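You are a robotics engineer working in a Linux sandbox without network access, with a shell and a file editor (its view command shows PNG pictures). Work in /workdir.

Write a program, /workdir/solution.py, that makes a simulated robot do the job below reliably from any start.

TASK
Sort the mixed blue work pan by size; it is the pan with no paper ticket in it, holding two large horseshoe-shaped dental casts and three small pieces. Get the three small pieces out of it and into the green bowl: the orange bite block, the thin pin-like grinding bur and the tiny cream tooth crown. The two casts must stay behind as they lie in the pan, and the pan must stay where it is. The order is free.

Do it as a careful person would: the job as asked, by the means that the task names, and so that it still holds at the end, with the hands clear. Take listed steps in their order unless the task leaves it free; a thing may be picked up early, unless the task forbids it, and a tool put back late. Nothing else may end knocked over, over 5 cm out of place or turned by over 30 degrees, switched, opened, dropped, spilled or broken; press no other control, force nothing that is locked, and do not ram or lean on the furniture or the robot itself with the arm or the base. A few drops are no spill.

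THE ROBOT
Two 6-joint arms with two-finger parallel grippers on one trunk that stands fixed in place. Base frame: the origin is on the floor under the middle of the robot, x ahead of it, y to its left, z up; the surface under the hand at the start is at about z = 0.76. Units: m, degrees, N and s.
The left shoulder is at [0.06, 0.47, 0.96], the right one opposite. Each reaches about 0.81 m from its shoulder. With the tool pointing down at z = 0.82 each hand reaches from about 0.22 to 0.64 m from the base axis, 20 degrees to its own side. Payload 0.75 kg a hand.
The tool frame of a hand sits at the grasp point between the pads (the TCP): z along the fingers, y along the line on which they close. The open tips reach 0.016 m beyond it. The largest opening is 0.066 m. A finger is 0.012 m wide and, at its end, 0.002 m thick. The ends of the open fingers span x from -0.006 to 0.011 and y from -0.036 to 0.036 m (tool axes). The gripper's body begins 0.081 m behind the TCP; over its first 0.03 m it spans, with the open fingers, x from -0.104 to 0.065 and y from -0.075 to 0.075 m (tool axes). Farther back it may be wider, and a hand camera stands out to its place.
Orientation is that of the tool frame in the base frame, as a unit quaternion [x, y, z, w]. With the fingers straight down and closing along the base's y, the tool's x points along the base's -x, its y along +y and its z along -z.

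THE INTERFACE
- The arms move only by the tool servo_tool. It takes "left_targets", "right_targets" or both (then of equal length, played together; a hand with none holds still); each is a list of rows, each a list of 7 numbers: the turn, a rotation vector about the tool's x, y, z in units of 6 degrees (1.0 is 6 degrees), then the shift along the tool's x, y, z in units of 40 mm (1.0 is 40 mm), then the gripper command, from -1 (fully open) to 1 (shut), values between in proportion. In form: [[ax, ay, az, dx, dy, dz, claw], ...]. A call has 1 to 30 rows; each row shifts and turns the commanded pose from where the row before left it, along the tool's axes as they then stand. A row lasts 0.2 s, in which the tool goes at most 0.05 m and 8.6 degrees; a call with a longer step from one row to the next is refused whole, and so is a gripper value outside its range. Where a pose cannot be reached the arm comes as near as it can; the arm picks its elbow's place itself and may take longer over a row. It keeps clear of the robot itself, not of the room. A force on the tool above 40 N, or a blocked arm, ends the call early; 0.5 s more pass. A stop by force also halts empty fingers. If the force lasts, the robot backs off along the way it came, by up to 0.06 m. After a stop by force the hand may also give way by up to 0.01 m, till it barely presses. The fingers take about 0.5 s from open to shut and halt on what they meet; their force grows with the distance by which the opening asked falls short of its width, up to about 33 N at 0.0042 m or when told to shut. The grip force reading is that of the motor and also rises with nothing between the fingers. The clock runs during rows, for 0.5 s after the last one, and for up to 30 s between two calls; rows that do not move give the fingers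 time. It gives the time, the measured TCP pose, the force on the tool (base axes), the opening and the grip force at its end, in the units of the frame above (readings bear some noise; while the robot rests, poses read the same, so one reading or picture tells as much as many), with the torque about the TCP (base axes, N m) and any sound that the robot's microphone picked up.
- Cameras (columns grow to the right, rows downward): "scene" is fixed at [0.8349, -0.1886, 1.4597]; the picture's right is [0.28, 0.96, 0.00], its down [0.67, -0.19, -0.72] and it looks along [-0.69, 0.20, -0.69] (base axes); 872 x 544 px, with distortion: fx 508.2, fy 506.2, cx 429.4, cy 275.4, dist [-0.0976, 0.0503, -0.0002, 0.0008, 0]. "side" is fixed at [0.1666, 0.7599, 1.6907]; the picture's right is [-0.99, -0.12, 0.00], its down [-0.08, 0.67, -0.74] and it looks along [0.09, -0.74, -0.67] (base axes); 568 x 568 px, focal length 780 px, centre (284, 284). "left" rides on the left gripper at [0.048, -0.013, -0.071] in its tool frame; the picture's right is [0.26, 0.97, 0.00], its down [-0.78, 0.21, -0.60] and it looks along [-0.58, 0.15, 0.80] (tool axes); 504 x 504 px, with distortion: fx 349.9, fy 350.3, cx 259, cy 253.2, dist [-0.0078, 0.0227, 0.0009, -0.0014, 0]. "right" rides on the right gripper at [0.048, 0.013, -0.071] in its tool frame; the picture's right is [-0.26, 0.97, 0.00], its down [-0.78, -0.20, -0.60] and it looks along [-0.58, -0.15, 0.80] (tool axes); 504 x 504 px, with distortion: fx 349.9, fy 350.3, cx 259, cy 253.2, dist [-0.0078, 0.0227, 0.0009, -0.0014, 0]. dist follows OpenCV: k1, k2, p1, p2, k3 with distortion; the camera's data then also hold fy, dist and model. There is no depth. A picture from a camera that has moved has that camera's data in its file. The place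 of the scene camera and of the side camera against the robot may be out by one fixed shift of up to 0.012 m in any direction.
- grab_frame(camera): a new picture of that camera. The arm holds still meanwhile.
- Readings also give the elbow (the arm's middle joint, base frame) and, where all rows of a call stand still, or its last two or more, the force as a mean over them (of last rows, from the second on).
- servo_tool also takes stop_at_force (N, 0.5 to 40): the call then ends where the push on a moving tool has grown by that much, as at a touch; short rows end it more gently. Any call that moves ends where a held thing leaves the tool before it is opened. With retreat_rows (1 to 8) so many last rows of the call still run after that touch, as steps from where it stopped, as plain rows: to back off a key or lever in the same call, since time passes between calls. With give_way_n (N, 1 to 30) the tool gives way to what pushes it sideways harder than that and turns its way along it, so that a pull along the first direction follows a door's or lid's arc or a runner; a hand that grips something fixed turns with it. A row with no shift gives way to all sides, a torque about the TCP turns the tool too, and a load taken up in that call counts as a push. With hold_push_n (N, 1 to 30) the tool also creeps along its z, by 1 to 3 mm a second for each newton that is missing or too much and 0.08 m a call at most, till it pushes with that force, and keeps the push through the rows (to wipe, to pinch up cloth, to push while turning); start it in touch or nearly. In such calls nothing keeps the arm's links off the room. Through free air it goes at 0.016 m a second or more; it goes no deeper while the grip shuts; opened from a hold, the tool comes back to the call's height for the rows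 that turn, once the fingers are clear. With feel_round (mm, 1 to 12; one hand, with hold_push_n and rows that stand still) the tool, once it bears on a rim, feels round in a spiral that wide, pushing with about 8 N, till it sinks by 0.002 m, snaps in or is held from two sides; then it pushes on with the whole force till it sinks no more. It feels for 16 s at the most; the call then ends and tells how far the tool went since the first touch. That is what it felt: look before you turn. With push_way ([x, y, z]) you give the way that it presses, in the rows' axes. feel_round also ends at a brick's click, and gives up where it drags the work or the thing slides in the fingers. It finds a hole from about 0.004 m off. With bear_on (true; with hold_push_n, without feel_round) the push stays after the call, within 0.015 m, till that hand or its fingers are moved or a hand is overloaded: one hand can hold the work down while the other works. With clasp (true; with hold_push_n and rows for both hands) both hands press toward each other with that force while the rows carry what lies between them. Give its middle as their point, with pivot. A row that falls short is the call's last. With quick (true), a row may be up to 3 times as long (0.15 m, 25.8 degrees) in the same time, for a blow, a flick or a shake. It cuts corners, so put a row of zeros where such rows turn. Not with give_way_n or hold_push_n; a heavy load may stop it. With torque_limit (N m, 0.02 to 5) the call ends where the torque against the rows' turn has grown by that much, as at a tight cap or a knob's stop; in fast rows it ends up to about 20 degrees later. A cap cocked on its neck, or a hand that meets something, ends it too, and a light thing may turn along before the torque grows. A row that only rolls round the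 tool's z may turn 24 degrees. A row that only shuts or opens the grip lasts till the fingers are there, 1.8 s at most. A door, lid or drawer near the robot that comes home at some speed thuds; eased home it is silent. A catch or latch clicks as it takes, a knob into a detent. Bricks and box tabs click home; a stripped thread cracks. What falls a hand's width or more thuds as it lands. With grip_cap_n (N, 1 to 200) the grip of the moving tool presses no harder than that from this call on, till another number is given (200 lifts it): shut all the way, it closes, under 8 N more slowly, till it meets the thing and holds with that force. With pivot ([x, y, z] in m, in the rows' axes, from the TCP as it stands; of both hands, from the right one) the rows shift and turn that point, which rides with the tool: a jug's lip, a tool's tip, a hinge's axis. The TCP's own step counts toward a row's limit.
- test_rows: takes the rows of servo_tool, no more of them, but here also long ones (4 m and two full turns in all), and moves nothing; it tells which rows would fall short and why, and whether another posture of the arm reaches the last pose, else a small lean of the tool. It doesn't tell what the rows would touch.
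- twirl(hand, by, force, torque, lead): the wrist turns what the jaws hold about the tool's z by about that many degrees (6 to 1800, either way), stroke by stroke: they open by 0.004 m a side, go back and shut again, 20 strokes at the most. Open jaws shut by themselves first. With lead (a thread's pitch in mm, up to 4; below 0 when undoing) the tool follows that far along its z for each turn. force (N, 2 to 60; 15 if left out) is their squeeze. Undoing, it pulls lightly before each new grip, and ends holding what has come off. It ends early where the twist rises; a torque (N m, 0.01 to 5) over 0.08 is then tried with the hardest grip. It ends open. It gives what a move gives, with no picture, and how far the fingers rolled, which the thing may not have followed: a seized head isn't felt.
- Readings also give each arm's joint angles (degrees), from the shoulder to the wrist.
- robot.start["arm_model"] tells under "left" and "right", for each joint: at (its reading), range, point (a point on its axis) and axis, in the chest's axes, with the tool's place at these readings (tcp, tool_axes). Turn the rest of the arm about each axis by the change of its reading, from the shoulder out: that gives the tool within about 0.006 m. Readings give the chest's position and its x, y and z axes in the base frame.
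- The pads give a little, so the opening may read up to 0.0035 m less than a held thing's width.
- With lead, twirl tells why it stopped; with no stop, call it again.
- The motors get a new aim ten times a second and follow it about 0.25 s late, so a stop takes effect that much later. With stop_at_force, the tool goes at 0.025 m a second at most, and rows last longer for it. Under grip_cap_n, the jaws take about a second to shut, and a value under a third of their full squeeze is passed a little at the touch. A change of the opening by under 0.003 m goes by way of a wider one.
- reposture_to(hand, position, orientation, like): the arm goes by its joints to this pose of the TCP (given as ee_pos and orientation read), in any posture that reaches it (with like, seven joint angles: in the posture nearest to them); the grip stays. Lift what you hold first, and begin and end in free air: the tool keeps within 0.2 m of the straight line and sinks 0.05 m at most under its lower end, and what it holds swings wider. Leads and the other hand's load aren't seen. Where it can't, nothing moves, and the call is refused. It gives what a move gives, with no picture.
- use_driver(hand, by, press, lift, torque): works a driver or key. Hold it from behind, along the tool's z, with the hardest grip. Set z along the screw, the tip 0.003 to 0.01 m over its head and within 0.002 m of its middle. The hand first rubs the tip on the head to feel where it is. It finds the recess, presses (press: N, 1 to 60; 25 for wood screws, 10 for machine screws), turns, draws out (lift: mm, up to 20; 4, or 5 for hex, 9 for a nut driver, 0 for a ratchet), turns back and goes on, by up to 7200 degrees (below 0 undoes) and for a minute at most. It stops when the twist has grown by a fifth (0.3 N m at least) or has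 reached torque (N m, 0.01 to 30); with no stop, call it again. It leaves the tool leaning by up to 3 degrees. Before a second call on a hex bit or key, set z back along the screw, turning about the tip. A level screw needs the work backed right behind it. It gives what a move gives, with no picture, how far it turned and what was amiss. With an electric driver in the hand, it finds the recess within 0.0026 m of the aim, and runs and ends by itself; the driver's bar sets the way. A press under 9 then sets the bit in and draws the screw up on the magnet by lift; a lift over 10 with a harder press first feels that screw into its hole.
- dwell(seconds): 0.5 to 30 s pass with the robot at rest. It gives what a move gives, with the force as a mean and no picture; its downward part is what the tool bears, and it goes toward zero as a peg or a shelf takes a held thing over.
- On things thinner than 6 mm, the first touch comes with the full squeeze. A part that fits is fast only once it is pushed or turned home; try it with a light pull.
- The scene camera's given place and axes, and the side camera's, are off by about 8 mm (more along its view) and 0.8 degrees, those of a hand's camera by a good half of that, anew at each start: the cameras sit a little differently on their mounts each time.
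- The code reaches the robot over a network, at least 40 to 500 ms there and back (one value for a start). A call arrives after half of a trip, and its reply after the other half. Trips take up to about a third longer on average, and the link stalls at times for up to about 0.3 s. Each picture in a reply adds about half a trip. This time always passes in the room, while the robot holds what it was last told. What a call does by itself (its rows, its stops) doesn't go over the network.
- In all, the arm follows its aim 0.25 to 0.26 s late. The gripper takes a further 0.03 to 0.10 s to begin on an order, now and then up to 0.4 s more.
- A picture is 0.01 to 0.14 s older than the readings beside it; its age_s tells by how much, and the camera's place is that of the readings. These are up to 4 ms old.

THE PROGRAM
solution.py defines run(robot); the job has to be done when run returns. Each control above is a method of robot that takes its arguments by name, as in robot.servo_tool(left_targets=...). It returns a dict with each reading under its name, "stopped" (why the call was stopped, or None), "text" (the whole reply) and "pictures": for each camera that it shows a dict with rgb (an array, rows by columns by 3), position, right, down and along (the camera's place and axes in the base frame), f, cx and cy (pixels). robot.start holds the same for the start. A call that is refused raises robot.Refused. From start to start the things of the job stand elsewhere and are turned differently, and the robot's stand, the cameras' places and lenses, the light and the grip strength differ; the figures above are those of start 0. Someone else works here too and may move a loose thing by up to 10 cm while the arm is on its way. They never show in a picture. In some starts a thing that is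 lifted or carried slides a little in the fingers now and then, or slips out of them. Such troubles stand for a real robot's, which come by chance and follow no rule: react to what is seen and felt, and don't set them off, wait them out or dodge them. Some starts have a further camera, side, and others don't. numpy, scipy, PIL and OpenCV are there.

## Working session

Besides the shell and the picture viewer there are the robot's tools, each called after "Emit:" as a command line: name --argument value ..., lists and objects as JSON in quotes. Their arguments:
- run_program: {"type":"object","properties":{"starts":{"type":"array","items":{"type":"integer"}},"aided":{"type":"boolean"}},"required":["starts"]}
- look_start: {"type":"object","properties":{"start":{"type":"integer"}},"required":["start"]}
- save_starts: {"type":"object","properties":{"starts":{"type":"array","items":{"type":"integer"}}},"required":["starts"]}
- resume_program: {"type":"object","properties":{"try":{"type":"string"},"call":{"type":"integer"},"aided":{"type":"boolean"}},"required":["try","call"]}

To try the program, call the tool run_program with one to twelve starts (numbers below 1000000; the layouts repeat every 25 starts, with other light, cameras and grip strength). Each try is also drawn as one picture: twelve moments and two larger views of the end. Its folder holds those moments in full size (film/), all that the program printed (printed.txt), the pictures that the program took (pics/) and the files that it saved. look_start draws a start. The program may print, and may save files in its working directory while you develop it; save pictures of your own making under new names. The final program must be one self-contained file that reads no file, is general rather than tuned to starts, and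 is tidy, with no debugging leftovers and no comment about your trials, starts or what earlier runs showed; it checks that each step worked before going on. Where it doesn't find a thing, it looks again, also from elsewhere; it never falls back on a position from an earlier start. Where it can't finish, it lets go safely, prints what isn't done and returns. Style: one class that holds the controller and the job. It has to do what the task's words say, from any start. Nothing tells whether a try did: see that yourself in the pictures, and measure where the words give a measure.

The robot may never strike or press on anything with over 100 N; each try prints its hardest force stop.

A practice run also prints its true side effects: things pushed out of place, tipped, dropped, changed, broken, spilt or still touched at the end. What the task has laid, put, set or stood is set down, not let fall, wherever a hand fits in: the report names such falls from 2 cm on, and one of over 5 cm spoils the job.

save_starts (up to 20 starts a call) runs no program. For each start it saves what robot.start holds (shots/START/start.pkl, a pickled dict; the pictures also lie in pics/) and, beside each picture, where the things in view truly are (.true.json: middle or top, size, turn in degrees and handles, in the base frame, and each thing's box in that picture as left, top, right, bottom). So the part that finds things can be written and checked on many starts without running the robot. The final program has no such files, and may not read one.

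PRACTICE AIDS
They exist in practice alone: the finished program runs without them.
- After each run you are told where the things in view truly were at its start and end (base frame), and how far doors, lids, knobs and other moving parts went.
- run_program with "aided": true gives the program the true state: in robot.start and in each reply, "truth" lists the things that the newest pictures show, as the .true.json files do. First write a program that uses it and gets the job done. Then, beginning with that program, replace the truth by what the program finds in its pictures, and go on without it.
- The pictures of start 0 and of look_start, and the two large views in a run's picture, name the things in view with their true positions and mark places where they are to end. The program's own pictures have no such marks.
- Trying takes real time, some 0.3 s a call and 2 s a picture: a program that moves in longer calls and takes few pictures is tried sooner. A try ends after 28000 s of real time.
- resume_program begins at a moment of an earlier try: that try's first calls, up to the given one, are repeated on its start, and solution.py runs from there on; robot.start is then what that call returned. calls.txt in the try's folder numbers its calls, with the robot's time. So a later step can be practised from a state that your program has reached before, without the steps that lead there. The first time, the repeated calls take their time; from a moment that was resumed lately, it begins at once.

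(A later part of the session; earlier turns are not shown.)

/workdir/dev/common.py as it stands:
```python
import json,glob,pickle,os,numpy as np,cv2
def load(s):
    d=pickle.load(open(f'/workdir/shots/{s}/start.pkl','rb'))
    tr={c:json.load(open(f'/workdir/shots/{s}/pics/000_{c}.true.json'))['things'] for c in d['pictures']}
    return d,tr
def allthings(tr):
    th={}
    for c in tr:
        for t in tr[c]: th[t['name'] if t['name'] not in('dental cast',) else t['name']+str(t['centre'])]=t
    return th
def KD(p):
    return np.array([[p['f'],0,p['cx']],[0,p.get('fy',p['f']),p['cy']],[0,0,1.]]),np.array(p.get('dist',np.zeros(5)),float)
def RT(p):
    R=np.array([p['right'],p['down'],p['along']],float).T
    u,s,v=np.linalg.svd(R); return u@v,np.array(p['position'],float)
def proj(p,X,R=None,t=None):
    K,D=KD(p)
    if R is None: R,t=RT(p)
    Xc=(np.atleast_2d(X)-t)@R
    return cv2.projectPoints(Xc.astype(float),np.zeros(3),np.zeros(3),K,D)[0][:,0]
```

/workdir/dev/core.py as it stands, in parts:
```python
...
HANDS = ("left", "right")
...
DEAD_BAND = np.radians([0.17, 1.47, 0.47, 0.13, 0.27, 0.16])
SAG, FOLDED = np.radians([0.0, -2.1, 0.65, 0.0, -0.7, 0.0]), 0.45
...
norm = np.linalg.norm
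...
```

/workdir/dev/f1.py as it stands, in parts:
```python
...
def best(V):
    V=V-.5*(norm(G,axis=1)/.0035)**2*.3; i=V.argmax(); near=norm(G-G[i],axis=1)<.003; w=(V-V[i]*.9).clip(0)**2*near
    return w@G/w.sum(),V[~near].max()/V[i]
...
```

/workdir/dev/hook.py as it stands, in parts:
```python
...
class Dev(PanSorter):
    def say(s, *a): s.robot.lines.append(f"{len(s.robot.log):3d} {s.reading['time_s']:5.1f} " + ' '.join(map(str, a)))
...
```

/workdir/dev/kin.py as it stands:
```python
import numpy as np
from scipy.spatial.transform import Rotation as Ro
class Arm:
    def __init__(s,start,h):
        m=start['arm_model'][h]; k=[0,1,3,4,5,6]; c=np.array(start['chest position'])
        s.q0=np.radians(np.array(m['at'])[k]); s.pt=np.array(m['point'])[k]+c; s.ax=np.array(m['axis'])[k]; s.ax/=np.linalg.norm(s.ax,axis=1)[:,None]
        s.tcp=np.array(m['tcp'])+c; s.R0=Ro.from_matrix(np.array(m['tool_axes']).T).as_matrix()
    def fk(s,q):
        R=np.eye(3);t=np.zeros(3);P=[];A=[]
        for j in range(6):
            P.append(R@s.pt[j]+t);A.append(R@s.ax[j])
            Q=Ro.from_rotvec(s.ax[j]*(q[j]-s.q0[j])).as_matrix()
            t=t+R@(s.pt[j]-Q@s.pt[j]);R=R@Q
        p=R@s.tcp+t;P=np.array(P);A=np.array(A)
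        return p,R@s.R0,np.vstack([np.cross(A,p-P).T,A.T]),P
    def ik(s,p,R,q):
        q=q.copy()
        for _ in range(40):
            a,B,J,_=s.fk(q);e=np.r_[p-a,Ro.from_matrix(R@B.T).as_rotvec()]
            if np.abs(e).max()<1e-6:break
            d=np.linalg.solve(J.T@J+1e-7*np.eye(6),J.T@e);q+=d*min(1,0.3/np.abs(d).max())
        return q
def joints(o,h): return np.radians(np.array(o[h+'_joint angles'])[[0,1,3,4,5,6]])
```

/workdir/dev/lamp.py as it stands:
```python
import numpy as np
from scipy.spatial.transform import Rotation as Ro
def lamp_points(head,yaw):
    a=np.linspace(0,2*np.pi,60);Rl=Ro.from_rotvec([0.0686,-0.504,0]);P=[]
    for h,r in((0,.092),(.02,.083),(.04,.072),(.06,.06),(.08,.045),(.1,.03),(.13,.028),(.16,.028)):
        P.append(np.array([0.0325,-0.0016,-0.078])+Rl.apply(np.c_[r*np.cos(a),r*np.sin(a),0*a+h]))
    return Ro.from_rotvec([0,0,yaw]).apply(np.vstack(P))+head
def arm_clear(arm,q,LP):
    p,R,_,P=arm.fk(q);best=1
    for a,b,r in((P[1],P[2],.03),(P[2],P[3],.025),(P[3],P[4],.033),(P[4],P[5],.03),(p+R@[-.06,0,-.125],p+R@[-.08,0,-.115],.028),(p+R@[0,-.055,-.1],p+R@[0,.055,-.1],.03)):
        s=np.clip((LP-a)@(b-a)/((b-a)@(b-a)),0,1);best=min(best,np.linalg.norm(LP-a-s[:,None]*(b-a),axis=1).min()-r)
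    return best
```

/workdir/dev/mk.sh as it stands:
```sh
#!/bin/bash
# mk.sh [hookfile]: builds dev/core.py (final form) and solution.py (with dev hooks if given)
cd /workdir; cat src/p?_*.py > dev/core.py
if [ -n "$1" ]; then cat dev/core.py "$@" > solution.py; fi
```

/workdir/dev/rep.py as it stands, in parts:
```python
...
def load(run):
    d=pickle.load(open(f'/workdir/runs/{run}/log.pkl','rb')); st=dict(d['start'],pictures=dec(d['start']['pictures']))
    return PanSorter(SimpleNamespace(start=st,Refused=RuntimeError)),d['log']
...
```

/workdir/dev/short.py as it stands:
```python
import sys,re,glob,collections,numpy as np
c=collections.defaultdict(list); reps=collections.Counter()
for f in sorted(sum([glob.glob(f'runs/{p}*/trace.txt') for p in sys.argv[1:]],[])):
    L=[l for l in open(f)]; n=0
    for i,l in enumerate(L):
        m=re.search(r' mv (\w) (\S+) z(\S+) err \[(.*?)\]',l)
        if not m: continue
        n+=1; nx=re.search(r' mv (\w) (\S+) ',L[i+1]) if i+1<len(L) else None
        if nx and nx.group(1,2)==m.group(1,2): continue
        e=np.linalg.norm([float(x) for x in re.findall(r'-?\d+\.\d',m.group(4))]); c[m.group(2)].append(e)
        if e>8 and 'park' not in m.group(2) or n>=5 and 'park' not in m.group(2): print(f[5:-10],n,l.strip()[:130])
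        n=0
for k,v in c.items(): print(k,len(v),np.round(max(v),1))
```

```bash
cd /workdir; export OMP_NUM_THREADS=1; cp -r src dev/src_v9; cat > dev/k8.py <<'E'
import sys,re,glob,collections,numpy as np
np.set_printoptions(precision=1,suppress=True,linewidth=200,floatmode='fixed',sign=' ')
for p in sys.argv[1:]:
    first=[]; n=0; runs=sorted(glob.glob(f'runs/{p}*/trace.txt')); B=[]; park=[]
    for f in runs:
        prev=None
        for l in open(f):
            m=re.search(r' mv (\w) (\S+) z(\S+) err \[(.*?)\]',l)
            if not m: prev=None; continue
            e=[float(x) for x in re.findall(r'-?\d+\.\d',m.group(4))]; n+=1
            if m.group(1,2)!=prev: (park if 'park' in m.group(2) else first).append(e)
            prev=m.group(1,2); b=re.search(r'bias \[(.*?)\]',l)
            if b: B.append([float(x) for x in re.findall(r'-?\d+\.\d',b.group(1))])
    E=np.array(first); print(p,len(runs),'moves/run %.1f'%(n/len(runs)),'sd',E.std(0),'norm pct',np.percentile(np.linalg.norm(E,axis=1),[50,90,99,100]),'z pct',np.percentile(E[:,2],[0,1,10,50,90,99,100]),'park',np.percentile(np.linalg.norm(park,axis=1),[50,90,100]))
    if B: print('   bias',np.percentile(B,[0,50,100],axis=0).tolist())
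E
python3 dev/k8.py 021 022 028; python3 dev/short.py 028; python3 dev/lampchk.py 2>&1 | tail -3; head -12 dev/lampchk.py
```

```text
021 12 moves/run 42.2 sd [ 1.1  1.3  2.7] norm pct [  2.0   5.1   9.3  11.5] z pct [-10.5  -9.2  -3.8   0.1   2.5   4.7   6.0] park [ 1.8  3.3  5.1]
022 4 moves/run 61.5 sd [ 7.0  3.6  2.6] norm pct [   2.1    4.1   10.4  109.6] z pct [-12.2  -9.8  -3.2   0.3   2.6   4.7   5.2] park [ 1.6  2.5  3.2]
028 8 moves/run 43.2 sd [ 1.3  1.4  1.7] norm pct [ 1.9  3.9  7.2  8.5] z pct [-8.1 -3.9 -1.8 -0.2  1.9  4.3  5.1] park [ 2.0  3.7  4.4]
   bias [[-0.6, -0.6, -1.1, -0.3, -0.5, -0.6], [-0.0, 0.1, -0.1, 0.0, 0.1, 0.0], [0.3, 1.0, 0.9, 0.5, 0.9, 0.8]]
find_bench/park/go/steer 16 6.3
bring/go/steer 15 5.7
search_pan/fly_to/go/steer 36 5.6
pick/line_up/fly_to/go/steer 24 5.2
pick/line_up/go/steer 34 4.3
pick/go/steer 24 4.3
put/go/steer 48 5.2
put/set_down/go/steer 48 4.3
in_bowl/go/steer 24 3.2
search_pan/rise/go/steer 16 3.0
bring/park/go/steer 7 5.3
clear_away/park/rise/go/steer 8 2.6
clear_away/park/go/steer 8 4.1
"""min clearance between arm and lamp shade over the logged moves (interpolating the commanded rows)"""
import sys,pickle; sys.path.insert(0,'dev')
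import numpy as np
from common import load,allthings
from kin import Arm,joints
from lamp import *
from scipy.spatial.transform import Rotation as Ro
for run in sys.argv[1:]:
    run=run.split('/')[-1]
    d=pickle.load(open(f'runs/{run}/log.pkl','rb')); st=int(run.split('start')[1])%25
    th=allthings(load(st)[1]); LP=lamp_points(np.array(th['lamp head']['centre']),np.radians(th['blue work pan']['yaw']))
    A={h:Arm(d['start'],h) for h in('left','right')}; q={h:joints(d['start'],h) for h in A}; best={}
```

```bash
cd /workdir; export OMP_NUM_THREADS=1; python3 dev/lampchk.py runs/028_* | cut -c1-160; cat > dev/k9.py <<'E'
import sys,glob,pickle,numpy as np
np.set_printoptions(precision=1,suppress=True,linewidth=200,floatmode='fixed',sign=' ')
for f in sorted(sum([glob.glob(f'runs/{p}*/log.pkl') for p in sys.argv[1:]],[])):
    d=pickle.load(open(f,'rb')); last={}; li={}; out=[]
    for t in d['start'].get('truth') or []:
        if t['name'] in('blue work pan','green mixing bowl'): last.setdefault(t['name'],(np.array(t['centre']),t['yaw'])); li[t['name']]=0
    for i,e in enumerate(d['log']):
        for t in e['o'].get('truth') or []:
            n=t['name']
            if n in('blue work pan','green mixing bowl'):
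                c=np.array(t['centre'])
                if n in last and np.linalg.norm(c-last[n][0])>.04 and n[0]=='b': continue
                if n in last and np.linalg.norm(c-last[n][0])>.0012: out.append(f"   {n[:5]} calls {li[n]}-{i+1} {(c-last[n][0])*1e3} yaw {t['yaw']-last[n][1]:.1f} delivered {len(e['delivered'])} {'/'.join(e['stack'][3:])}")
                last[n]=(c,t['yaw']); li[n]=i+1
    print(f[5:-8]); print('\n'.join(out))
E
python3 dev/k9.py 028
```

```text
028_start100 {'l:search_pan': (54, 64), 'l:pick': (54, 84), 'l:put': (57, 85)}
028_start104 {'l:search_pan': (31, 49), 'l:pick': (20, 53), 'l:put': (36, 34)}
028_start105 {'l:search_pan': (42, 52), 'l:pick': (36, 54), 'l:put': (50, 72)}
028_start118 {'l:park': (51, 1), 'l:search_pan': (38, 53), 'l:pick': (28, 55), 'l:put': (46, 72)}
028_start17 {'l:search_pan': (44, 11), 'l:pick': (31, 56), 'l:put': (45, 32)}
028_start203 {'l:search_pan': (60, 104), 'l:pick': (41, 70), 'l:put': (58, 88)}
028_start53 {'l:search_pan': (52, 57), 'l:pick': (58, 77)}
028_start82 {}
028_start100
   blue  calls 29-30 [ 1.0  3.0  0.0] yaw 0.0 delivered 0 transfer/pick/grip/send
   blue  calls 130-131 [ 6.0  0.0  0.0] yaw -1.0 delivered 2 transfer/pick/grip/send
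028_start104

028_start105
   blue  calls 31-32 [ 2.0 -5.0  0.0] yaw 0.0 delivered 0 transfer/pick/grip/send
028_start118

028_start17
   blue  calls 29-30 [ 1.0 -5.0  0.0] yaw 0.0 delivered 0 transfer/pick/grip/send
   blue  calls 105-106 [-2.0  0.0  0.0] yaw 0.0 delivered 2 transfer/pick/grip/send
028_start203
   blue  calls 34-35 [ 1.0  1.0  0.0] yaw 0.0 delivered 0 transfer/pick/lower/creep/creep/steer/send
   blue  calls 39-40 [ 1.0  6.0  0.0] yaw 0.0 delivered 0 transfer/pick/grip/send
028_start53
   blue  calls 32-33 [ 1.0  6.0  0.0] yaw 0.0 delivered 0 transfer/pick/grip/send
   blue  calls 75-76 [ 0.0 -3.0  0.0] yaw 0.0 delivered 1 transfer/pick/grip/send
028_start82
   blue  calls 30-31 [-3.0 -3.0  0.0] yaw 0.0 delivered 0 transfer/pick/grip/send
```

```bash
cd /workdir; export OMP_NUM_THREADS=1; sed -n 12,40p dev/lampchk.py; cat dev/lamp.py; awk '$1>=44 && $1<=58' runs/028_start104/trace.txt | cut -c1-190; awk '$1>=50 && $1<=56' runs/028_start118/trace.txt | grep "plan\|mv" | cut -c1-190
```

```text
    A={h:Arm(d['start'],h) for h in('left','right')}; q={h:joints(d['start'],h) for h in A}; best={}
    for i,e in enumerate(d['log']):
        if e['call']!='servo_tool': continue
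        h='left' if 'left_targets' in e['kw'] else 'right'; qq=q[h]; p,R,_,_=A[h].fk(qq); c=1
        rows=e['kw'][h+'_targets']
        for k,r in enumerate(rows):
            p=p+R@(np.array(r[3:6])*.04); R=R@Ro.from_rotvec(np.radians(6*np.array(r[:3]))).as_matrix()
            if k%3==2: qq=A[h].ik(p,R,qq); c=min(c,arm_clear(A[h],qq,LP))
        q[h]=joints(e['o'],h); c=min(c,arm_clear(A[h],q[h],LP))
        tag=[t for t in e['stack'] if t in('park','bring','search_pan','pick','put','in_bowl','find_bench')]; tag=h[0]+':'+(tag[-1] if tag else '-')
        if c<best.get(tag,(9,))[0]: best[tag]=(c,i+1)
    print(run,{k:(round(v[0]*1e3),v[1]) for k,v in best.items() if v[0]<.06})
import numpy as np
from scipy.spatial.transform import Rotation as Ro
def lamp_points(head,yaw):
    a=np.linspace(0,2*np.pi,60);Rl=Ro.from_rotvec([0.0686,-0.504,0]);P=[]
    for h,r in((0,.092),(.02,.083),(.04,.072),(.06,.06),(.08,.045),(.1,.03),(.13,.028),(.16,.028)):
        P.append(np.array([0.0325,-0.0016,-0.078])+Rl.apply(np.c_[r*np.cos(a),r*np.sin(a),0*a+h]))
    return Ro.from_rotvec([0,0,yaw]).apply(np.vstack(P))+head
def arm_clear(arm,q,LP):
    p,R,_,P=arm.fk(q);best=1
    for a,b,r in((P[1],P[2],.03),(P[2],P[3],.025),(P[3],P[4],.033),(P[4],P[5],.03),(p+R@[-.06,0,-.125],p+R@[-.08,0,-.115],.028),(p+R@[0,-.055,-.1],p+R@[0,.055,-.1],.03)):
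        s=np.clip((LP-a)@(b-a)/((b-a)@(b-a)),0,1);best=min(best,np.linalg.norm(LP-a-s[:,None]*(b-a),axis=1).min()-r)
    return best
 44  87.9   mv l in_bowl/go/steer z72.8 err [-2.3 -0.6 -2.2] rot0.4 F [ 10 -18  -6] w 0.0356 bias [ 0.0  0.0 -0.0 -0.1  0.1  0.0]
 45  87.9   look {'pan': (10, 11), 'bowl': (11, 11)}
 45  87.9 IN_BOWL bur left -> True 
 47  87.9   locate pan True [ 0.0  0.0  0.0] cpu 1.0
 47  87.9 SURVEY_BENCH ['pan'] -> True 
 48  93.6   mv l search_pan/rise/go/steer z104.4 err [-1.1  2.7 -0.6] rot0.5 F [  0   1 -10] w 0.0356 bias [ 0.0  0.1 -0.2 -0.1 -0.0  0.0]
 49  96.1   mv l search_pan/fly_to/go/steer z110.1 err [ 1.0  1.7  3.3] rot0.3 F [-19  23  -3] w 0.0658 bias [ 0.1  0.2 -0.2 -0.1 -0.1  0.1]
 50  96.1   look {'pan': (28, 28), 'bowl': (0, 0)}
 50  96.1   sight crown True [ -0.5 101.5] m0.77 h10 err [-0.5  1.5]
 50  96.1   sight bite block True [-0.4 -0.6] m0.93 h12 err [-1.4 -0.6]
 50  96.1 SEARCH_PAN left crown -> True 
 50  96.1   plan crown left 0.025 0.0 [-45.0   0.0   0.0] cost 0.0 room 13 st 0.854
 50  96.1   plan crown right 0.025 0.0 [ 60.0 -25.0   9.0] cost 8.6 room 9 st 0.950
 51 103.8   mv l pick/line_up/fly_to/go/steer z106.3 err [ 0.3 -2.2  0.6] rot0.3 F [-11  11   1] w 0.0324 bias [ 0.1  0.2 -0.1 -0.2 -0.1  0.1]
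 52 103.8   look {'pan': (18, 23), 'bowl': (0, 0)}
 52 103.8   sight crown False False False err False
 53 108.9   mv l pick/line_up/go/steer z44.1 err [ 1.8 -2.2 -1.4] rot0.2 F [ 18 -19  -5] w 0.0249 bias [ 0.0  0.0  0.1 -0.2 -0.0  0.1]
 54 108.9   look {'pan': (15, 15), 'bowl': (0, 0)}
 54 108.9   sight crown True [-0.9 99.0] m0.84 h10 err [-0.9 -1.0]
 55 112.5   cr l z31.0 ask [ -2.0   0.2 -10.9] got [ -2.1   0.7 -11.7] F [-6  6  6] w 0.0249
 56 113.8   cr l z27.3 ask [-0.5 -0.3 -3.9] got [-0.4 -0.2 -3.7] F [-11  12   3] w 0.0249
 57 115.1   cr l z26.5 ask [-0.2 -0.2 -1.7] got [-0.0  0.1 -0.8] F [-7  8  4] w 0.0249
 58 116.3   cr l z26.1 ask [-0.2 -0.3 -1.5] got [ 0.0 -0.1 -0.4] F [-5  6  4] w 0.0249
 52 100.2   mv l search_pan/rise/go/steer z105.7 err [ 0.3  1.1  0.7] rot0.1 F [ 0  0 -8] w 0.0362 bias [ 0.1  0.1 -0.1  0.2  0.1  0.1]
 53 106.9   mv l search_pan/fly_to/go/steer z110.5 err [ 0.1 -1.3 -0.6] rot0.5 F [-9 11  2] w 0.0662 bias [ 0.0 -0.2  0.5  0.1 -0.0  0.2]
 54 106.9   plan crown left 0.025 0.0 [-45.0  -5.0   0.0] cost 0.4 room 11 st 0.891
 54 106.9   plan crown right 0.025 0.0 [ 60.0 -35.0   9.0] cost 15.9 room 3 st 0.926
 55 115.4   mv l pick/line_up/fly_to/go/steer z104.9 err [ 0.1  1.4 -1.6] rot0.4 F [ 21 -23  -1] w 0.0331 bias [ 0.1 -0.2  0.5  0.2 -0.0  0.1]
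```

```bash
cd /workdir; export OMP_NUM_THREADS=1; cat > dev/lampchk2.py <<'E'
"""min clearance between arm and lamp shade, interpolating between the read joints of the calls in the pan"""
import sys,pickle; sys.path.insert(0,'dev')
import numpy as np
from common import load,allthings
from kin import Arm,joints
from lamp import *
for run in sys.argv[1:]:
    run=run.split('/')[-1]
    d=pickle.load(open(f'runs/{run}/log.pkl','rb')); st=int(run.split('start')[1])%25
    th=allthings(load(st)[1]); LP=lamp_points(np.array(th['lamp head']['centre']),np.radians(th['blue work pan']['yaw']))
    A={h:Arm(d['start'],h) for h in('left','right')}; q={h:joints(d['start'],h) for h in A}; best=(9,0)
    for i,e in enumerate(d['log']):
        if e['call']!='servo_tool': continue
        h='left' if 'left_targets' in e['kw'] else 'right'; new=joints(e['o'],h)
        c=min(arm_clear(A[h],q[h]+s*(new-q[h]),LP) for s in np.linspace(0,1,6)); q[h]=new; best=min(best,(c,i+1))
    print(run,round(best[0]*1e3),best[1],end='; ')
E
python3 dev/lampchk2.py runs/028_*; echo; python3 dev/lampchk2.py runs/021_*
```

```text
028_start100 23 106; 028_start104 28 1; 028_start105 18 1; 028_start118 15 1; 028_start17 21 1; 028_start203 19 107; 028_start53 18 97; 028_start82 76 52; 
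021_start100 20 100; 021_start101 38 53; 021_start102 80 52; 021_start104 28 1; 021_start105 18 1; 021_start106 34 55; 021_start107 77 53; 021_start108 19 102; 021_start109 22 1; 021_start118 15 1; 021_start119 18 1; 021_start120 41 55; 
```

```bash
cd /workdir; export OMP_NUM_THREADS=1; cat > dev/k10.py <<'E'
import sys,pickle,collections; sys.path.insert(0,'dev')
from rep import *
np.set_printoptions(precision=1,suppress=True,linewidth=200,floatmode='fixed',sign=' ')
R=pickle.load(open('dev/lag.pkl','rb')); G=collections.defaultdict(list)
for r in R: G[r['run'],r['h']].append(r)
for (run,h),rs in G.items():
    if not any(r['stopped'] for r in rs): continue
    seg=[]; print(run,h)
    def flush():
        if len(seg)>2: print('     n',len(seg),np.nanmedian(seg,axis=0))
    for r in rs:
        if r['stopped']: flush(); seg=[]; print('  stop',r['i'],'/'.join(r['stack'][-5:-2]),'way',r['way'].astype(int),'dq',r['dq']); continue
        if 'move' in r['stack'] and r['st']>.55:
            res=r['lag0']-np.degrees(SAG*(r['st']-FOLDED)+r['way']*DEAD_BAND*r['st']); res[r['runl']<np.array([.6,3.2,1.2,.6,.8,.6])]=np.nan; seg.append(res)
    flush()
E
python3 dev/k10.py 2>/dev/null
```

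```text
012_start13 left
     n 9 [-0.1  0.3 -0.6 -0.1  0.2 -0.2]
  stop 411 pick/go/move way [-1 -1  1 -1  1 -1] dq [-0.1 -0.3 -0.1 -0.3  0.9 -0.2]
     n 138 [-0.1  0.5 -0.3 -0.2  0.1 -0.1]
014_start32 right
     n 129 [-0.1 -0.2  0.3  0.2 -0.4 -0.1]
  stop 497 run/run/pick way [ 0  0  0  0  0  0] dq [ 0.0 -0.2 -0.2  0.0 -0.1  0.2]
     n 30 [-0.1 -0.0 -0.4  0.1  0.2 -0.0]
015_start53 left
     n 37 [ 0.0 -0.0 -0.1 -0.1 -0.0 -0.0]
  stop 165 in_bowl/go/move way [ 1  1  1 -1  1  1] dq [-0.1  0.1  0.0  1.2  0.0 -0.7]
     n 7 [ 0.1  0.4  0.0 -0.3 -0.1 -0.2]
  stop 184 fly_to/go/move way [ 1  1  1 -1 -1  1] dq [-0.9  1.6  0.6 -1.9  0.3  2.1]
  stop 186 fly_to/go/move way [ 1  1 -1  1 -1  1] dq [-0.1  0.0 -0.6  3.3  0.3 -4.5]
  stop 188 in_bowl/go/move way [ 1  1  1 -1  1  1] dq [  1.1   0.9  -0.2 -11.2   2.8  14.1]
  stop 189 in_bowl/go/move way [ 1  1 -1 -1  1  1] dq [  2.0   1.4  -0.2 -18.9   2.9  18.4]
  stop 190 in_bowl/go/move way [ 1  1  1  1 -1  1] dq [-0.1  0.1  0.0  5.4  0.1 -6.4]
  stop 191 in_bowl/go/move way [ 1  1  1 -1 -1  1] dq [ 0.0  0.1  0.2 -3.2 -0.1  2.8]
     n 19 [ 0.1 -0.3  4.1 -1.0  0.6  0.2]
016_start53 right
     n 9 [-0.1 -0.3  0.3  0.2 -0.2 -0.1]
  stop 38 sort/transfer/pick way [ 0  0  0  0  0  0] dq [-0.1 -0.1 -0.3 -0.1  0.0 -0.1]
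     n 34 [-0.0  0.8 -0.8  0.5  0.7 -0.2]
018_start78 right
     n 40 [-0.0  0.3 -0.1 -0.0  0.2  0.0]
  stop 198 go/move/move way [-1 -1 -1 -1  1  0] dq [-0.5 -4.6  0.2 -0.2  3.7 -0.1]
     n 64 [ 0.1  0.8 -0.4  0.1  0.0  0.1]
018_start81 left
     n 20 [ 0.0 -0.2  0.0 -0.2  0.1  0.0]
  stop 83 go/move/move way [-1 -1 -1 -1  1  0] dq [-0.1 -1.4 -0.1  0.1  0.7 -0.1]
     n 57 [-0.2 -0.8 -0.0  0.2  0.3 -0.1]
019_start52 right
     n 35 [ 0.1 -0.2 -0.0  0.5 -0.1 -0.4]
  stop 231 run/pick/grip way [ 0  0  0  0  0  0] dq [ 0.1 -0.3 -0.1 -0.3  0.1  0.0]
     n 97 [-0.1  0.0 -0.2  0.1  0.2 -0.5]
  stop 875 run/go/move way [ 0  1  1 -1 -1  1] dq [ 0.0  3.4  0.6 -0.6 -4.0  0.2]
     n 28 [-0.0  0.5 -0.3 -0.5  0.1  0.1]
020_start84 right
     n 27 [ 0.0  0.4 -0.3  0.1  0.2  0.1]
  stop 202 go/move/move way [ 1 -1  1  1 -1  1] dq [ 2.4 -6.6 -2.0 -1.2  5.1  7.3]
     n 13 [ 0.2 -0.2 -0.3  0.2  0.5  0.4]
021_start104 left
     n 31 [ 0.0  0.1 -0.2  0.1  0.1  0.0]
  stop 104 pick/go/move way [-1 -1  1 -1  1 -1] dq [-0.7 -4.6  1.8 -0.7  3.8  0.5]
     n 13 [-0.0  0.6 -0.4  0.4  0.3 -0.0]
022_start85 right
     n 17 [-0.0  0.1 -0.0 -0.3 -0.1 -0.1]
  stop 197 go/move/move way [ 1 -1  1 -1 -1  1] dq [  3.9 -11.2   8.1  -0.5  -2.1   3.9]
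```

```bash
cd /workdir; cat dev/hook_slip2.py; cat > dev/hook_offset.py <<'E'


# ---- harness: the tracked command goes wrong, as after a stop, before each search and each carry
_off = {h: np.zeros(6) for h in HANDS}; _rng = np.random.default_rng(5)
def _jolt(name):
    old = getattr(Dev, name)
    def f(s, *a):
        hand = s.working_hand
        if hand:
            new = np.radians(_rng.uniform(-1, 1, 6) * [0.2, 1.3, 0.9, 0.5, 0.7, 0.4]); new[1] = np.sign(new[1]) * np.radians(0.8)
            s.arms[hand].command = s.arms[hand].command + new - _off[hand]; _off[hand] = new; s.say('  JOLT', np.degrees(new))
        return old(s, *a)
    setattr(Dev, name, f)
_jolt('transfer'); _jolt('pick')
E
dev/mk.sh dev/hook.py dev/hook_slip2.py dev/hook_offset.py
```

```text
# ---- practice: let the block go three times on its way, as if it had slipped out ----
def send(s, hand, rows, **kw):
    st = [f.name for f in traceback.extract_stack()]; a = s.arms[hand]
    rng = s.__dict__.setdefault('srng', np.random.default_rng(int(abs(s.robot.start['left_ee_pos'][0]) * 1e4) + 1)); done = s.__dict__.setdefault('dropped', [])
    if a.holds == 'bite block' and len(done) < 3 and 'put' in st and 'move' in st and len(rows) > 3:
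        done.append(1); k = int(rng.integers(1, max(2, .6 * len(rows))))
        PanSorter.send(s, hand, rows[:k]); w = s.reading[hand + '_grip_width']; t = s.tips(hand)[:3, 3]
        a.opening = w + rng.uniform(.004, .01); PanSorter.send(s, hand, [rows[k]] ); a.opening = 0; PanSorter.send(s, hand, [np.zeros(6)] * 5)
        s.say('FAKESLIP False', apply(inv(s.frame_of('pan', s.state)), t) * 1e3)
        return PanSorter.send(s, hand, rows[k + 1:])
    return PanSorter.send(s, hand, rows, **kw)
Dev.send = send
NSHOW = 0
```

Emit:
run_program --starts '[203,120,61,77]' --aided true

```text
start 203: the program ran to its end; ended at 473 s after 232 calls; force stops 0; side effects: none; picture: runs/029_start203/film.png
truly, at the start (base frame, m): bite block middle [0.456, -0.06, 0.769], turned -90.0 degrees; green mixing bowl middle [0.312, -0.02, 0.803], turned -90.0 degrees; grinding bur middle [0.442, -0.005, 0.764], turned -90.0 degrees; porcelain crown middle [0.455, 0.04, 0.768], turned -90.0 degrees; dental cast middle [0.425, -0.179, 0.777], turned 61.0 degrees; dental cast middle [0.489, -0.125, 0.777], turned -79.0 degrees; lamp head middle [0.473, 0.14, 1.257], turned to -0.0 degrees (shut 0.0, open 35.0); lamp button middle [0.457, 0.1, 1.302], slid to -0.0 (shut 0.0, open 0.003); blue work pan middle [0.455, -0.06, 0.797], turned 0.0 degrees; paper tissue middle [0.595, -0.142, 0.768]; blue spatula middle [0.608, -0.155, 0.771], turned 26.0 degrees; paper tissue middle [0.62, -0.157, 0.769]; glass slab middle [0.622, -0.148, 0.763], turned -97.0 degrees; locking tweezers leaf middle [0.518, -0.355, 0.768], turned to 4.5 degrees (shut 0.0, open 4.0); locking tweezers middle [0.514, -0.352, 0.761], turned 89.0 degrees; stirring stick middle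 [0.64, -0.287, 0.82], turned -1.0 degrees
truly, at the end (base frame, m): bite block middle [0.313, -0.013, 0.777], turned -57.0 degrees; green mixing bowl middle [0.312, -0.02, 0.803], turned -90.0 degrees; dental cast middle [0.425, -0.177, 0.777], turned 61.0 degrees; dental cast middle [0.489, -0.123, 0.777], turned -79.0 degrees; locking tweezers leaf middle [0.518, -0.355, 0.768], turned to 4.5 degrees (shut 0.0, open 4.0); locking tweezers middle [0.514, -0.352, 0.761], turned 89.0 degrees; syringe cap middle [0.514, 0.264, 0.767], turned 92.0 degrees; powder jar lid middle [0.538, -0.444, 0.84], turned to 128.0 degrees (shut 0.0, open 170.0); tweezers slide lock middle [0.517, -0.414, 0.765], slid to 0.0 (shut 0.0, open 0.08); stone die middle [0.533, 0.4, 0.773], turned -70.0 degrees; glaze syringe middle [0.516, 0.213, 0.767], turned 92.0 degrees; powder spoon middle [0.558, -0.424, 0.819], turned -81.0 degrees; porcelain powder jar middle [0.556, -0.41, 0.79], turned -160.0 degrees; pink flask lid middle [0.438, -0.643, 0.975], turned -90.0 degrees; ceramic-tipped tweezers leaf middle [0.535, 0.212, 0.767], turned to 4.5 degrees (shut 0.0, open 4.0); ceramic-tipped tweezers middle [0.539, 0.208, 0.761], turned -90.0 degrees
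truly, parts that move: lamp head turns from 0 (shut) to 35 (open) degrees: -0 at the start, -0 to -0 on the way, -0 at the end; lamp button slides from 0 (shut) to 3 (open) mm: -0 at the start, -0 to -0 on the way, -0 at the end; locking tweezers leaf turns from 0 (shut) to 4 (open) degrees: 4.5 at the start, 4.5 to 4.5 on the way, 4.5 at the end; syringe plunger slides from 0 (shut) to 45 (open) mm: -0 at the start, -0 to -0 on the way, -0 at the end; ceramic-tipped tweezers leaf turns from 0 (shut) to 4 (open) degrees: 4.5 at the start, 4.5 to 4.5 on the way, 4.5 at the end; powder jar lid turns from 0 (shut) to 170 (open) degrees: 128 at the start, 128 to 128 on the way, 128 at the end; tweezers slide lock slides from 0 (shut) to 80 (open) mm: 0 at the start, 0 to 0 on the way, 0 at the end
All three pieces are in the bowl.
t 473.3 calls 232 []

start 120: the program ran to its end; ended at 474 s after 225 calls; force stops 0; side effects: none; picture: runs/029_start120/film.png
truly, at the start (base frame, m): bite block middle [0.456, -0.01, 0.769], turned -90.0 degrees; green mixing bowl middle [0.312, 0.03, 0.803], turned -90.0 degrees; grinding bur middle [0.442, 0.045, 0.764], turned -90.0 degrees; porcelain crown middle [0.455, 0.09, 0.768], turned -90.0 degrees; dental cast middle [0.425, -0.129, 0.777], turned 61.0 degrees; dental cast middle [0.489, -0.075, 0.777], turned -79.0 degrees; lamp head middle [0.473, 0.19, 1.257], turned to -0.0 degrees (shut 0.0, open 35.0); blue work pan middle [0.455, -0.01, 0.797], turned 0.0 degrees; lid middle [0.559, 0.222, 0.82], turned -115.0 degrees; syringe plunger middle [0.518, 0.185, 0.767], slid to -0.0 (shut 0.0, open 0.045); glaze syringe middle [0.516, 0.263, 0.767], turned 92.0 degrees; thinner bottle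 middle [0.559, 0.222, 0.792], turned -115.0 degrees; ceramic-tipped tweezers leaf middle [0.535, 0.262, 0.767], turned to 4.5 degrees (shut 0.0, open 4.0); locking tweezers leaf middle [0.518, -0.305, 0.768], turned to 4.5 degrees (shut 0.0, open 4.0)
truly, at the end (base frame, m): bite block middle [0.323, 0.035, 0.777], turned -104.0 degrees; green mixing bowl middle [0.313, 0.031, 0.803], turned -90.0 degrees; dental cast middle [0.427, -0.135, 0.777], turned 61.0 degrees; dental cast middle [0.491, -0.082, 0.777], turned -79.0 degrees; pink flask lid middle [0.438, -0.593, 0.975], turned -90.0 degrees; powder jar lid middle [0.538, -0.394, 0.84], turned to 128.0 degrees (shut 0.0, open 170.0); syringe cap middle [0.514, 0.314, 0.767], turned 92.0 degrees; pink flask middle [0.438, -0.593, 0.866], turned -90.0 degrees; tweezers slide lock middle [0.517, -0.364, 0.765], slid to 0.0 (shut 0.0, open 0.08); locking tweezers leaf middle [0.518, -0.305, 0.768], turned to 4.5 degrees (shut 0.0, open 4.0); locking tweezers middle [0.514, -0.302, 0.761], turned 89.0 degrees; glaze syringe middle [0.516, 0.263, 0.767], turned 92.0 degrees; powder spoon middle [0.558, -0.374, 0.819], turned -81.0 degrees; ceramic-tipped tweezers leaf middle [0.535, 0.262, 0.767], turned to 4.5 degrees (shut 0.0, open 4.0); ceramic-tipped tweezers middle [0.539, 0.258, 0.761], turned -90.0 degrees; porcelain powder jar middle [0.556, -0.36, 0.79], turned -160.0 degrees
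truly, parts that move: lamp head turns from 0 (shut) to 35 (open) degrees: -0 at the start, -0 to -0 on the way, -0 at the end; syringe plunger slides from 0 (shut) to 45 (open) mm: -0 at the start, -0 to -0 on the way, -0 at the end; ceramic-tipped tweezers leaf turns from 0 (shut) to 4 (open) degrees: 4.5 at the start, 4.5 to 4.5 on the way, 4.5 at the end; locking tweezers leaf turns from 0 (shut) to 4 (open) degrees: 4.5 at the start, 4.5 to 4.5 on the way, 4.5 at the end; powder jar lid turns from 0 (shut) to 170 (open) degrees: 128 at the start, 128 to 128 on the way, 128 at the end; tweezers slide lock slides from 0 (shut) to 80 (open) mm: 0 at the start, 0 to 0 on the way, 0 at the end
All three pieces are in the bowl.
t 474.4 calls 225 []

start 61: the program ran to its end; ended at 465 s after 239 calls; force stops 0; side effects: none; picture: runs/029_start61/film.png
truly, at the start (base frame, m): bite block middle [0.406, 0.04, 0.769], turned -90.0 degrees; green mixing bowl middle [0.262, 0.08, 0.803], turned -90.0 degrees; grinding bur middle [0.392, 0.095, 0.764], turned -90.0 degrees; porcelain crown middle [0.405, 0.14, 0.768], turned -90.0 degrees; dental cast middle [0.375, -0.079, 0.777], turned 61.0 degrees; dental cast middle [0.439, -0.025, 0.777], turned -79.0 degrees; lamp head middle [0.423, 0.24, 1.257], turned to -0.0 degrees (shut 0.0, open 35.0); lamp button middle [0.407, 0.2, 1.302], slid to -0.0 (shut 0.0, open 0.003); blue work pan middle [0.405, 0.04, 0.797], turned 0.0 degrees; paper tissue middle [0.545, -0.042, 0.768]; blue spatula middle [0.558, -0.055, 0.771], turned 26.0 degrees; lid middle [0.509, 0.272, 0.82], turned -115.0 degrees; paper tissue middle [0.57, -0.058, 0.769]; glass slab middle [0.572, -0.048, 0.763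], turned -97.0 degrees; syringe plunger middle [0.468, 0.235, 0.767], slid to -0.0 (shut 0.0, open 0.045); locking tweezers leaf middle [0.468, -0.255, 0.768], turned to 4.5 degrees (shut 0.0, open 4.0)
truly, at the end (base frame, m): bite block middle [0.268, 0.081, 0.775], turned -122.0 degrees; green mixing bowl middle [0.262, 0.08, 0.803], turned -90.0 degrees; grinding bur middle [0.257, 0.082, 0.765], turned -115.0 degrees; porcelain crown middle [0.261, 0.093, 0.769], turned 19.0 degrees; dental cast middle [0.375, -0.079, 0.777], turned 61.0 degrees; dental cast middle [0.439, -0.025, 0.777], turned -79.0 degrees; pink flask lid middle [0.388, -0.543, 0.975], turned -90.0 degrees; pink flask middle [0.388, -0.543, 0.866], turned -90.0 degrees; powder jar lid middle [0.488, -0.344, 0.84], turned to 128.0 degrees (shut 0.0, open 170.0); syringe cap middle [0.464, 0.364, 0.767], turned 91.0 degrees; glaze syringe middle [0.466, 0.313, 0.767], turned 91.0 degrees; tweezers slide lock middle [0.467, -0.315, 0.765], slid to 0.0 (shut 0.0, open 0.08); orange lid middle [0.497, -0.463, 0.889], turned -90.0 degrees; locking tweezers leaf middle [0.468, -0.255, 0.768], turned to 4.5 degrees (shut 0.0, open 4.0); powder spoon middle [0.508, -0.324, 0.819], turned -81.0 degrees; ceramic-tipped tweezers leaf middle [0.485, 0.312, 0.767], turned to 4.5 degrees (shut 0.0, open 4.0)
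truly, parts that move: lamp head turns from 0 (shut) to 35 (open) degrees: -0 at the start, -0 to -0 on the way, -0 at the end; lamp button slides from 0 (shut) to 3 (open) mm: -0 at the start, -0 to -0 on the way, -0 at the end; syringe plunger slides from 0 (shut) to 45 (open) mm: -0 at the start, -0 to -0 on the way, -0 at the end; locking tweezers leaf turns from 0 (shut) to 4 (open) degrees: 4.5 at the start, 4.5 to 4.5 on the way, 4.5 at the end; ceramic-tipped tweezers leaf turns from 0 (shut) to 4 (open) degrees: 4.5 at the start, 4.5 to 4.5 on the way, 4.5 at the end; powder jar lid turns from 0 (shut) to 170 (open) degrees: 128 at the start, 128 to 128 on the way, 128 at the end; tweezers slide lock slides from 0 (shut) to 80 (open) mm: 0 at the start, 0 to 0 on the way, 0 at the end
All three pieces are in the bowl.
t 464.6 calls 239 []

start 77: the program ran to its end; ended at 441 s after 213 calls; force stops 0; side effects: none; picture: runs/029_start77/film.png
truly, at the start (base frame, m): bite block middle [0.386, -0.33, 0.769], turned -135.0 degrees; green mixing bowl middle [0.313, -0.199, 0.803], turned -135.0 degrees; grinding bur middle [0.415, -0.281, 0.764], turned -135.0 degrees; porcelain crown middle [0.456, -0.258, 0.768], turned -135.0 degrees; dental cast middle [0.28, -0.391, 0.777], turned 16.0 degrees; dental cast middle [0.363, -0.399, 0.777], turned -124.0 degrees; stirring stick middle [0.356, -0.62, 0.82], turned -46.0 degrees; stirring stick middle [0.347, -0.629, 0.819], turned -43.0 degrees; blue spatula middle [0.426, -0.504, 0.771], turned -19.0 degrees; paper tissue middle [0.427, -0.486, 0.768]; paper tissue middle [0.433, -0.514, 0.769]; powder jar lid middle [0.173, -0.659, 0.84], turned to 128.0 degrees (shut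 0.0, open 170.0); glass slab middle [0.441, -0.509, 0.763], turned -142.0 degrees; powder spoon middle [0.201, -0.659, 0.819], turned -126.0 degrees; red rinse bowl middle [0.334, -0.663, 0.789], turned -135.0 degrees; lamp button middle [0.5, -0.217, 1.302], slid to -0.0 (shut 0.0, open 0.003)
truly, at the end (base frame, m): bite block middle [0.313, -0.194, 0.775], turned -113.0 degrees; green mixing bowl middle [0.313, -0.199, 0.803], turned -135.0 degrees; porcelain crown middle [0.296, -0.217, 0.769], turned 57.0 degrees; dental cast middle [0.279, -0.393, 0.777], turned 16.0 degrees; dental cast middle [0.362, -0.4, 0.777], turned -124.0 degrees; blue work pan middle [0.384, -0.33, 0.797], turned -45.0 degrees; locking tweezers leaf middle [0.222, -0.581, 0.768], turned to 4.5 degrees (shut 0.0, open 4.0); locking tweezers middle [0.221, -0.577, 0.761], turned 44.0 degrees; blue spatula middle [0.426, -0.504, 0.771], turned -19.0 degrees; paper tissue middle [0.427, -0.486, 0.768]; paper tissue middle [0.433, -0.514, 0.769]; glass slab middle [0.441, -0.509, 0.763], turned -142.0 degrees; stirring stick middle [0.356, -0.62, 0.82], turned -46.0 degrees; stirring stick middle [0.347, -0.629, 0.819], turned -43.0 degrees; tweezers slide lock middle [0.178, -0.623, 0.765], slid to 0.0 (shut 0.0, open 0.08); powder jar lid middle [0.173, -0.659, 0.84], turned to 128.0 degrees (shut 0.0, open 170.0)
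truly, parts that move: powder jar lid turns from 0 (shut) to 170 (open) degrees: 128 at the start, 128 to 128 on the way, 128 at the end; lamp button slides from 0 (shut) to 3 (open) mm: -0 at the start, -0 to -0 on the way, -0 at the end; locking tweezers leaf turns from 0 (shut) to 4 (open) degrees: 4.5 at the start, 4.5 to 4.5 on the way, 4.5 at the end; tweezers slide lock slides from 0 (shut) to 80 (open) mm: 0 at the start, 0 to 0 on the way, 0 at the end; syringe plunger slides from 0 (shut) to 45 (open) mm: -0 at the start, -0 to -0 on the way, -0 at the end; ceramic-tipped tweezers leaf turns from 0 (shut) to 4 (open) degrees: 4.5 at the start, 4.5 to 4.5 on the way, 4.5 at the end
All three pieces are in the bowl.
t 441.0 calls 213 []
```

```bash
cd /workdir; export OMP_NUM_THREADS=1; python3 dev/k8.py 029; python3 dev/short.py 029 | cut -c1-200; grep -h "GO False\|STOP\|MOVED" runs/029*/trace.txt | cut -c1-150; python3 dev/k9.py 029; cat dev/bowls.py | head -30; cat dev/pm.py
```

```text
029 4 moves/run 76.2 sd [ 2.1  3.0  6.5] norm pct [  3.4  11.6  24.3  24.8] z pct [-22.1 -19.4  -6.4   0.1   5.5  20.9  23.4] park [ 1.6  3.1  3.6]
   bias [[-0.2, -2.0, -1.7, -1.6, -1.2, -0.5], [0.1, -0.7, 0.2, -0.5, 0.2, 0.1], [1.5, 1.1, 1.8, 1.0, 1.5, 1.8]]
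029_start61 2 101 173.0   mv l pick/line_up/fly_to/go/steer z93.4 err [ -2.2   3.4 -12.0] rot1.9 F [ 18 -19  -1] w 0.0457 bias [ 0.2 -1.2 -0.1 -
029_start61 5 108 181.6   mv l search_pan/rise/go/steer z100.0 err [-0.8  1.6 -5.9] rot0.7 F [-1  3 -7] w 0.0457 bias [ 0.2 -0.4 -0.3 -0.7  0.2 
find_bench/park/go/steer 8 4.7
bring/go/steer 7 7.6
search_pan/fly_to/go/steer 28 6.0
pick/line_up/fly_to/go/steer 25 12.7
pick/line_up/go/steer 32 4.8
pick/go/steer 24 6.3
put/go/steer 36 5.1
put/set_down/go/steer 24 3.9
in_bowl/go/steer 12 6.7
search_pan/rise/go/steer 9 6.2
bring/park/go/steer 3 6.0
clear_away/park/rise/go/steer 4 1.7
clear_away/park/go/steer 4 6.3
119 212.8 GO False left
147 284.5 GO False left
180 364.0 GO False left
133 250.2 GO False right
164 319.5 GO False right
191 385.3 GO False right
101 173.0 GO False left
136 232.5 GO False left
165 300.6 GO False left
197 375.3 GO False left
118 205.3 GO False right
145 271.3 GO False right
173 350.0 GO False right
029_start120
   blue  calls 30-31 [ 2.0 -6.0  0.0] yaw 0.0 delivered 0 transfer/pick/grip/send/send
029_start203
   blue  calls 29-30 [ 0.0  2.0  0.0] yaw 0.0 delivered 0 transfer/pick/grip/send/send
029_start61
   blue  calls 34-35 [ 1.0 -1.0  0.0] yaw 0.0 delivered 0 transfer/pick/grip/send/send
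029_start77
   blue  calls 32-33 [-1.0 -1.0  0.0] yaw 0.0 delivered 0 transfer/pick/grip/send/send
# bowls.py prefix: the in-bowl looks of each run, laid flat
import sys; sys.path.insert(0,'dev')
from rep import *
import glob,os
cols=[]
for r in sorted(glob.glob(f'runs/{sys.argv[1]}*')):
    run=os.path.basename(r); ims=[]
    for j,i,v,S,e in views(run):
        if 'in_bowl' in e['stack']:
            im=np.ascontiguousarray(crop(j.plan_view(v,'bowl',.004),np.zeros(2),.045,1)); cv2.putText(im,f'{run[9:]}#{i}',(2,14),0,.5,(255,255,255),1); ims.append(im)
    ims=ims[-3:]; cols.append(np.vstack(ims+[ims[0]*0]*(3-len(ims))))
cv2.imwrite('dev/m1.png',np.hstack(cols))
# pm.py run name... : montage of saved pictures
import sys,cv2,numpy as np
run=sys.argv[1]; ims=[]
for n in sys.argv[2:]:
    im=cv2.imread(f'runs/{run}/pics/{n}.png')
    if 'scene' in n: im=im[200:500,280:580]
    if 'side' in n: im=im[100:450,0:350]
    im=cv2.resize(im,(380,380),interpolation=cv2.INTER_AREA); cv2.putText(im,n,(2,20),0,.7,(0,255,255),2); ims.append(im)
while len(ims)%4: ims.append(ims[0]*0)
cv2.imwrite('dev/m1.png',np.vstack([np.hstack(ims[i:i+4]) for i in range(0,len(ims),4)]))
```

```bash
cd /workdir; awk '$1>=94 && $1<=112' runs/029_start61/trace.txt | cut -c1-200
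```

```text
 94 154.1   locate pan True [ 0.0  0.0  0.0] cpu 1.6
 94 154.1 SURVEY_BENCH ['pan'] -> True 
 95 159.0   mv l search_pan/rise/go/steer z115.9 err [  0.6   3.0  10.9] rot1.3 F [ -1   2 -10] w 0.0355 bias [ 0.2  0.1 -0.2 -0.9  0.5 -0.1]
 96 160.2   mv l search_pan/rise/go/steer z112.7 err [ 2.0  0.9  7.7] rot1.0 F [-8 14  0] w 0.0355 bias [ 0.2  0.9 -0.4 -0.8  0.5 -0.1]
 97 161.4   mv l search_pan/rise/go/steer z105.3 err [ 0.8 -0.5  0.3] rot0.5 F [-8 17 -1] w 0.0355 bias [ 0.2  0.9 -0.3 -0.7  0.5 -0.1]
 98 163.9   mv l search_pan/fly_to/go/steer z102.3 err [-0.1 -0.4 -2.7] rot0.4 F [-17  18  -3] w 0.0653 bias [ 0.2  0.8 -0.2 -0.8  0.5 -0.0]
 99 163.9   look {'pan': (25, 25), 'bowl': (0, 0)}
 99 163.9   sight bite block True [ 1.0  0.7] m0.93 h12 err [-0.0  0.7]
 99 163.9 SEARCH_PAN left bite block -> True 
 99 163.9   plan bite block left 0.046 0.0 [-91.0  -5.0   0.0] cost 0.2 room 16 st 0.892
 99 163.9   plan bite block right 0.046 0.0 [ 89.0 -20.0   0.0] cost 2.8 room 10 st 0.922
 99 163.9   JOLT [ 0.1 -0.8  0.0 -0.1 -0.4 -0.1]
100 171.7   mv l pick/line_up/fly_to/go/steer z92.5 err [ -4.2   2.4 -13.0] rot2.2 F [-6  6  2] w 0.0457 bias [ 0.2 -0.3 -0.1 -1.0  0.2  0.1]
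101 173.0   mv l pick/line_up/fly_to/go/steer z93.4 err [ -2.2   3.4 -12.0] rot1.9 F [ 18 -19  -1] w 0.0457 bias [ 0.2 -1.2 -0.1 -1.0 -0.0  0.1]
101 173.0 GO False left
101 173.0 LINE_UP bite block left -> False 
101 173.0 PICK bite block left -> False 
101 173.0 PUT_BACK left -> None 
101 173.0   JOLT [ 0.1 -0.8 -0.6  0.2 -0.1  0.2]
103 173.0   locate pan True [ 0.0  0.0  0.0] cpu 1.8
103 173.0 SURVEY_BENCH ['pan'] -> True 
104 176.7   mv l search_pan/rise/go/steer z98.5 err [-2.6  2.0 -7.4] rot1.3 F [-12  12  -6] w 0.0457 bias [ 0.2  0.5 -0.2 -0.8  0.3 -0.0]
105 177.9   mv l search_pan/rise/go/steer z98.7 err [ 0.5  3.2 -7.1] rot0.8 F [ 14 -16   1] w 0.0457 bias [ 0.2  0.3 -0.2 -0.8  0.3 -0.0]
106 179.1   mv l search_pan/rise/go/steer z101.1 err [-0.9  1.2 -4.8] rot0.8 F [-8 10 -6] w 0.0457 bias [ 0.2  0.0 -0.2 -0.8  0.3  0.0]
107 180.3   mv l search_pan/rise/go/steer z99.2 err [-1.0  3.0 -6.6] rot1.1 F [ 17 -19   2] w 0.0457 bias [ 0.2 -0.2 -0.2 -0.7  0.2  0.1]
108 181.6   mv l search_pan/rise/go/steer z100.0 err [-0.8  1.6 -5.9] rot0.7 F [-1  3 -7] w 0.0457 bias [ 0.2 -0.4 -0.3 -0.7  0.2  0.2]
109 185.3   mv l search_pan/fly_to/go/steer z99.4 err [-2.4  3.7 -5.6] rot1.1 F [ 14 -17  -3] w 0.0657 bias [ 0.2 -0.5 -0.5 -0.7  0.2  0.2]
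110 186.5   mv l search_pan/fly_to/go/steer z102.8 err [-0.6  0.2 -2.2] rot0.3 F [ 1 -1 -6] w 0.0657 bias [ 0.2 -0.6 -0.4 -0.7  0.1  0.2]
111 186.5   look {'pan': (26, 26), 'bowl': (0, 0)}
111 186.5   sight bite block True [ 1.1  0.7] m0.93 h12 err [ 0.1  0.7]
111 186.5 SEARCH_PAN left bite block -> True 
111 186.5   plan bite block left 0.046 0.0 [ 89.0   0.0   0.0] cost 1.9 room 19 st 0.905
111 186.5   plan bite block right 0.046 0.0 [ 89.0 -20.0   0.0] cost 2.7 room 11 st 0.923
111 186.5   JOLT [-0.1 -0.8  0.5  0.0  0.0 -0.2]
112 195.0   mv l pick/line_up/fly_to/go/steer z103.2 err [-1.2 -5.9 -1.8] rot0.7 F [-17  23  -2] w 0.046 bias [ 0.2 -1.4  0.8 -0.9 -0.1  0.1]
```

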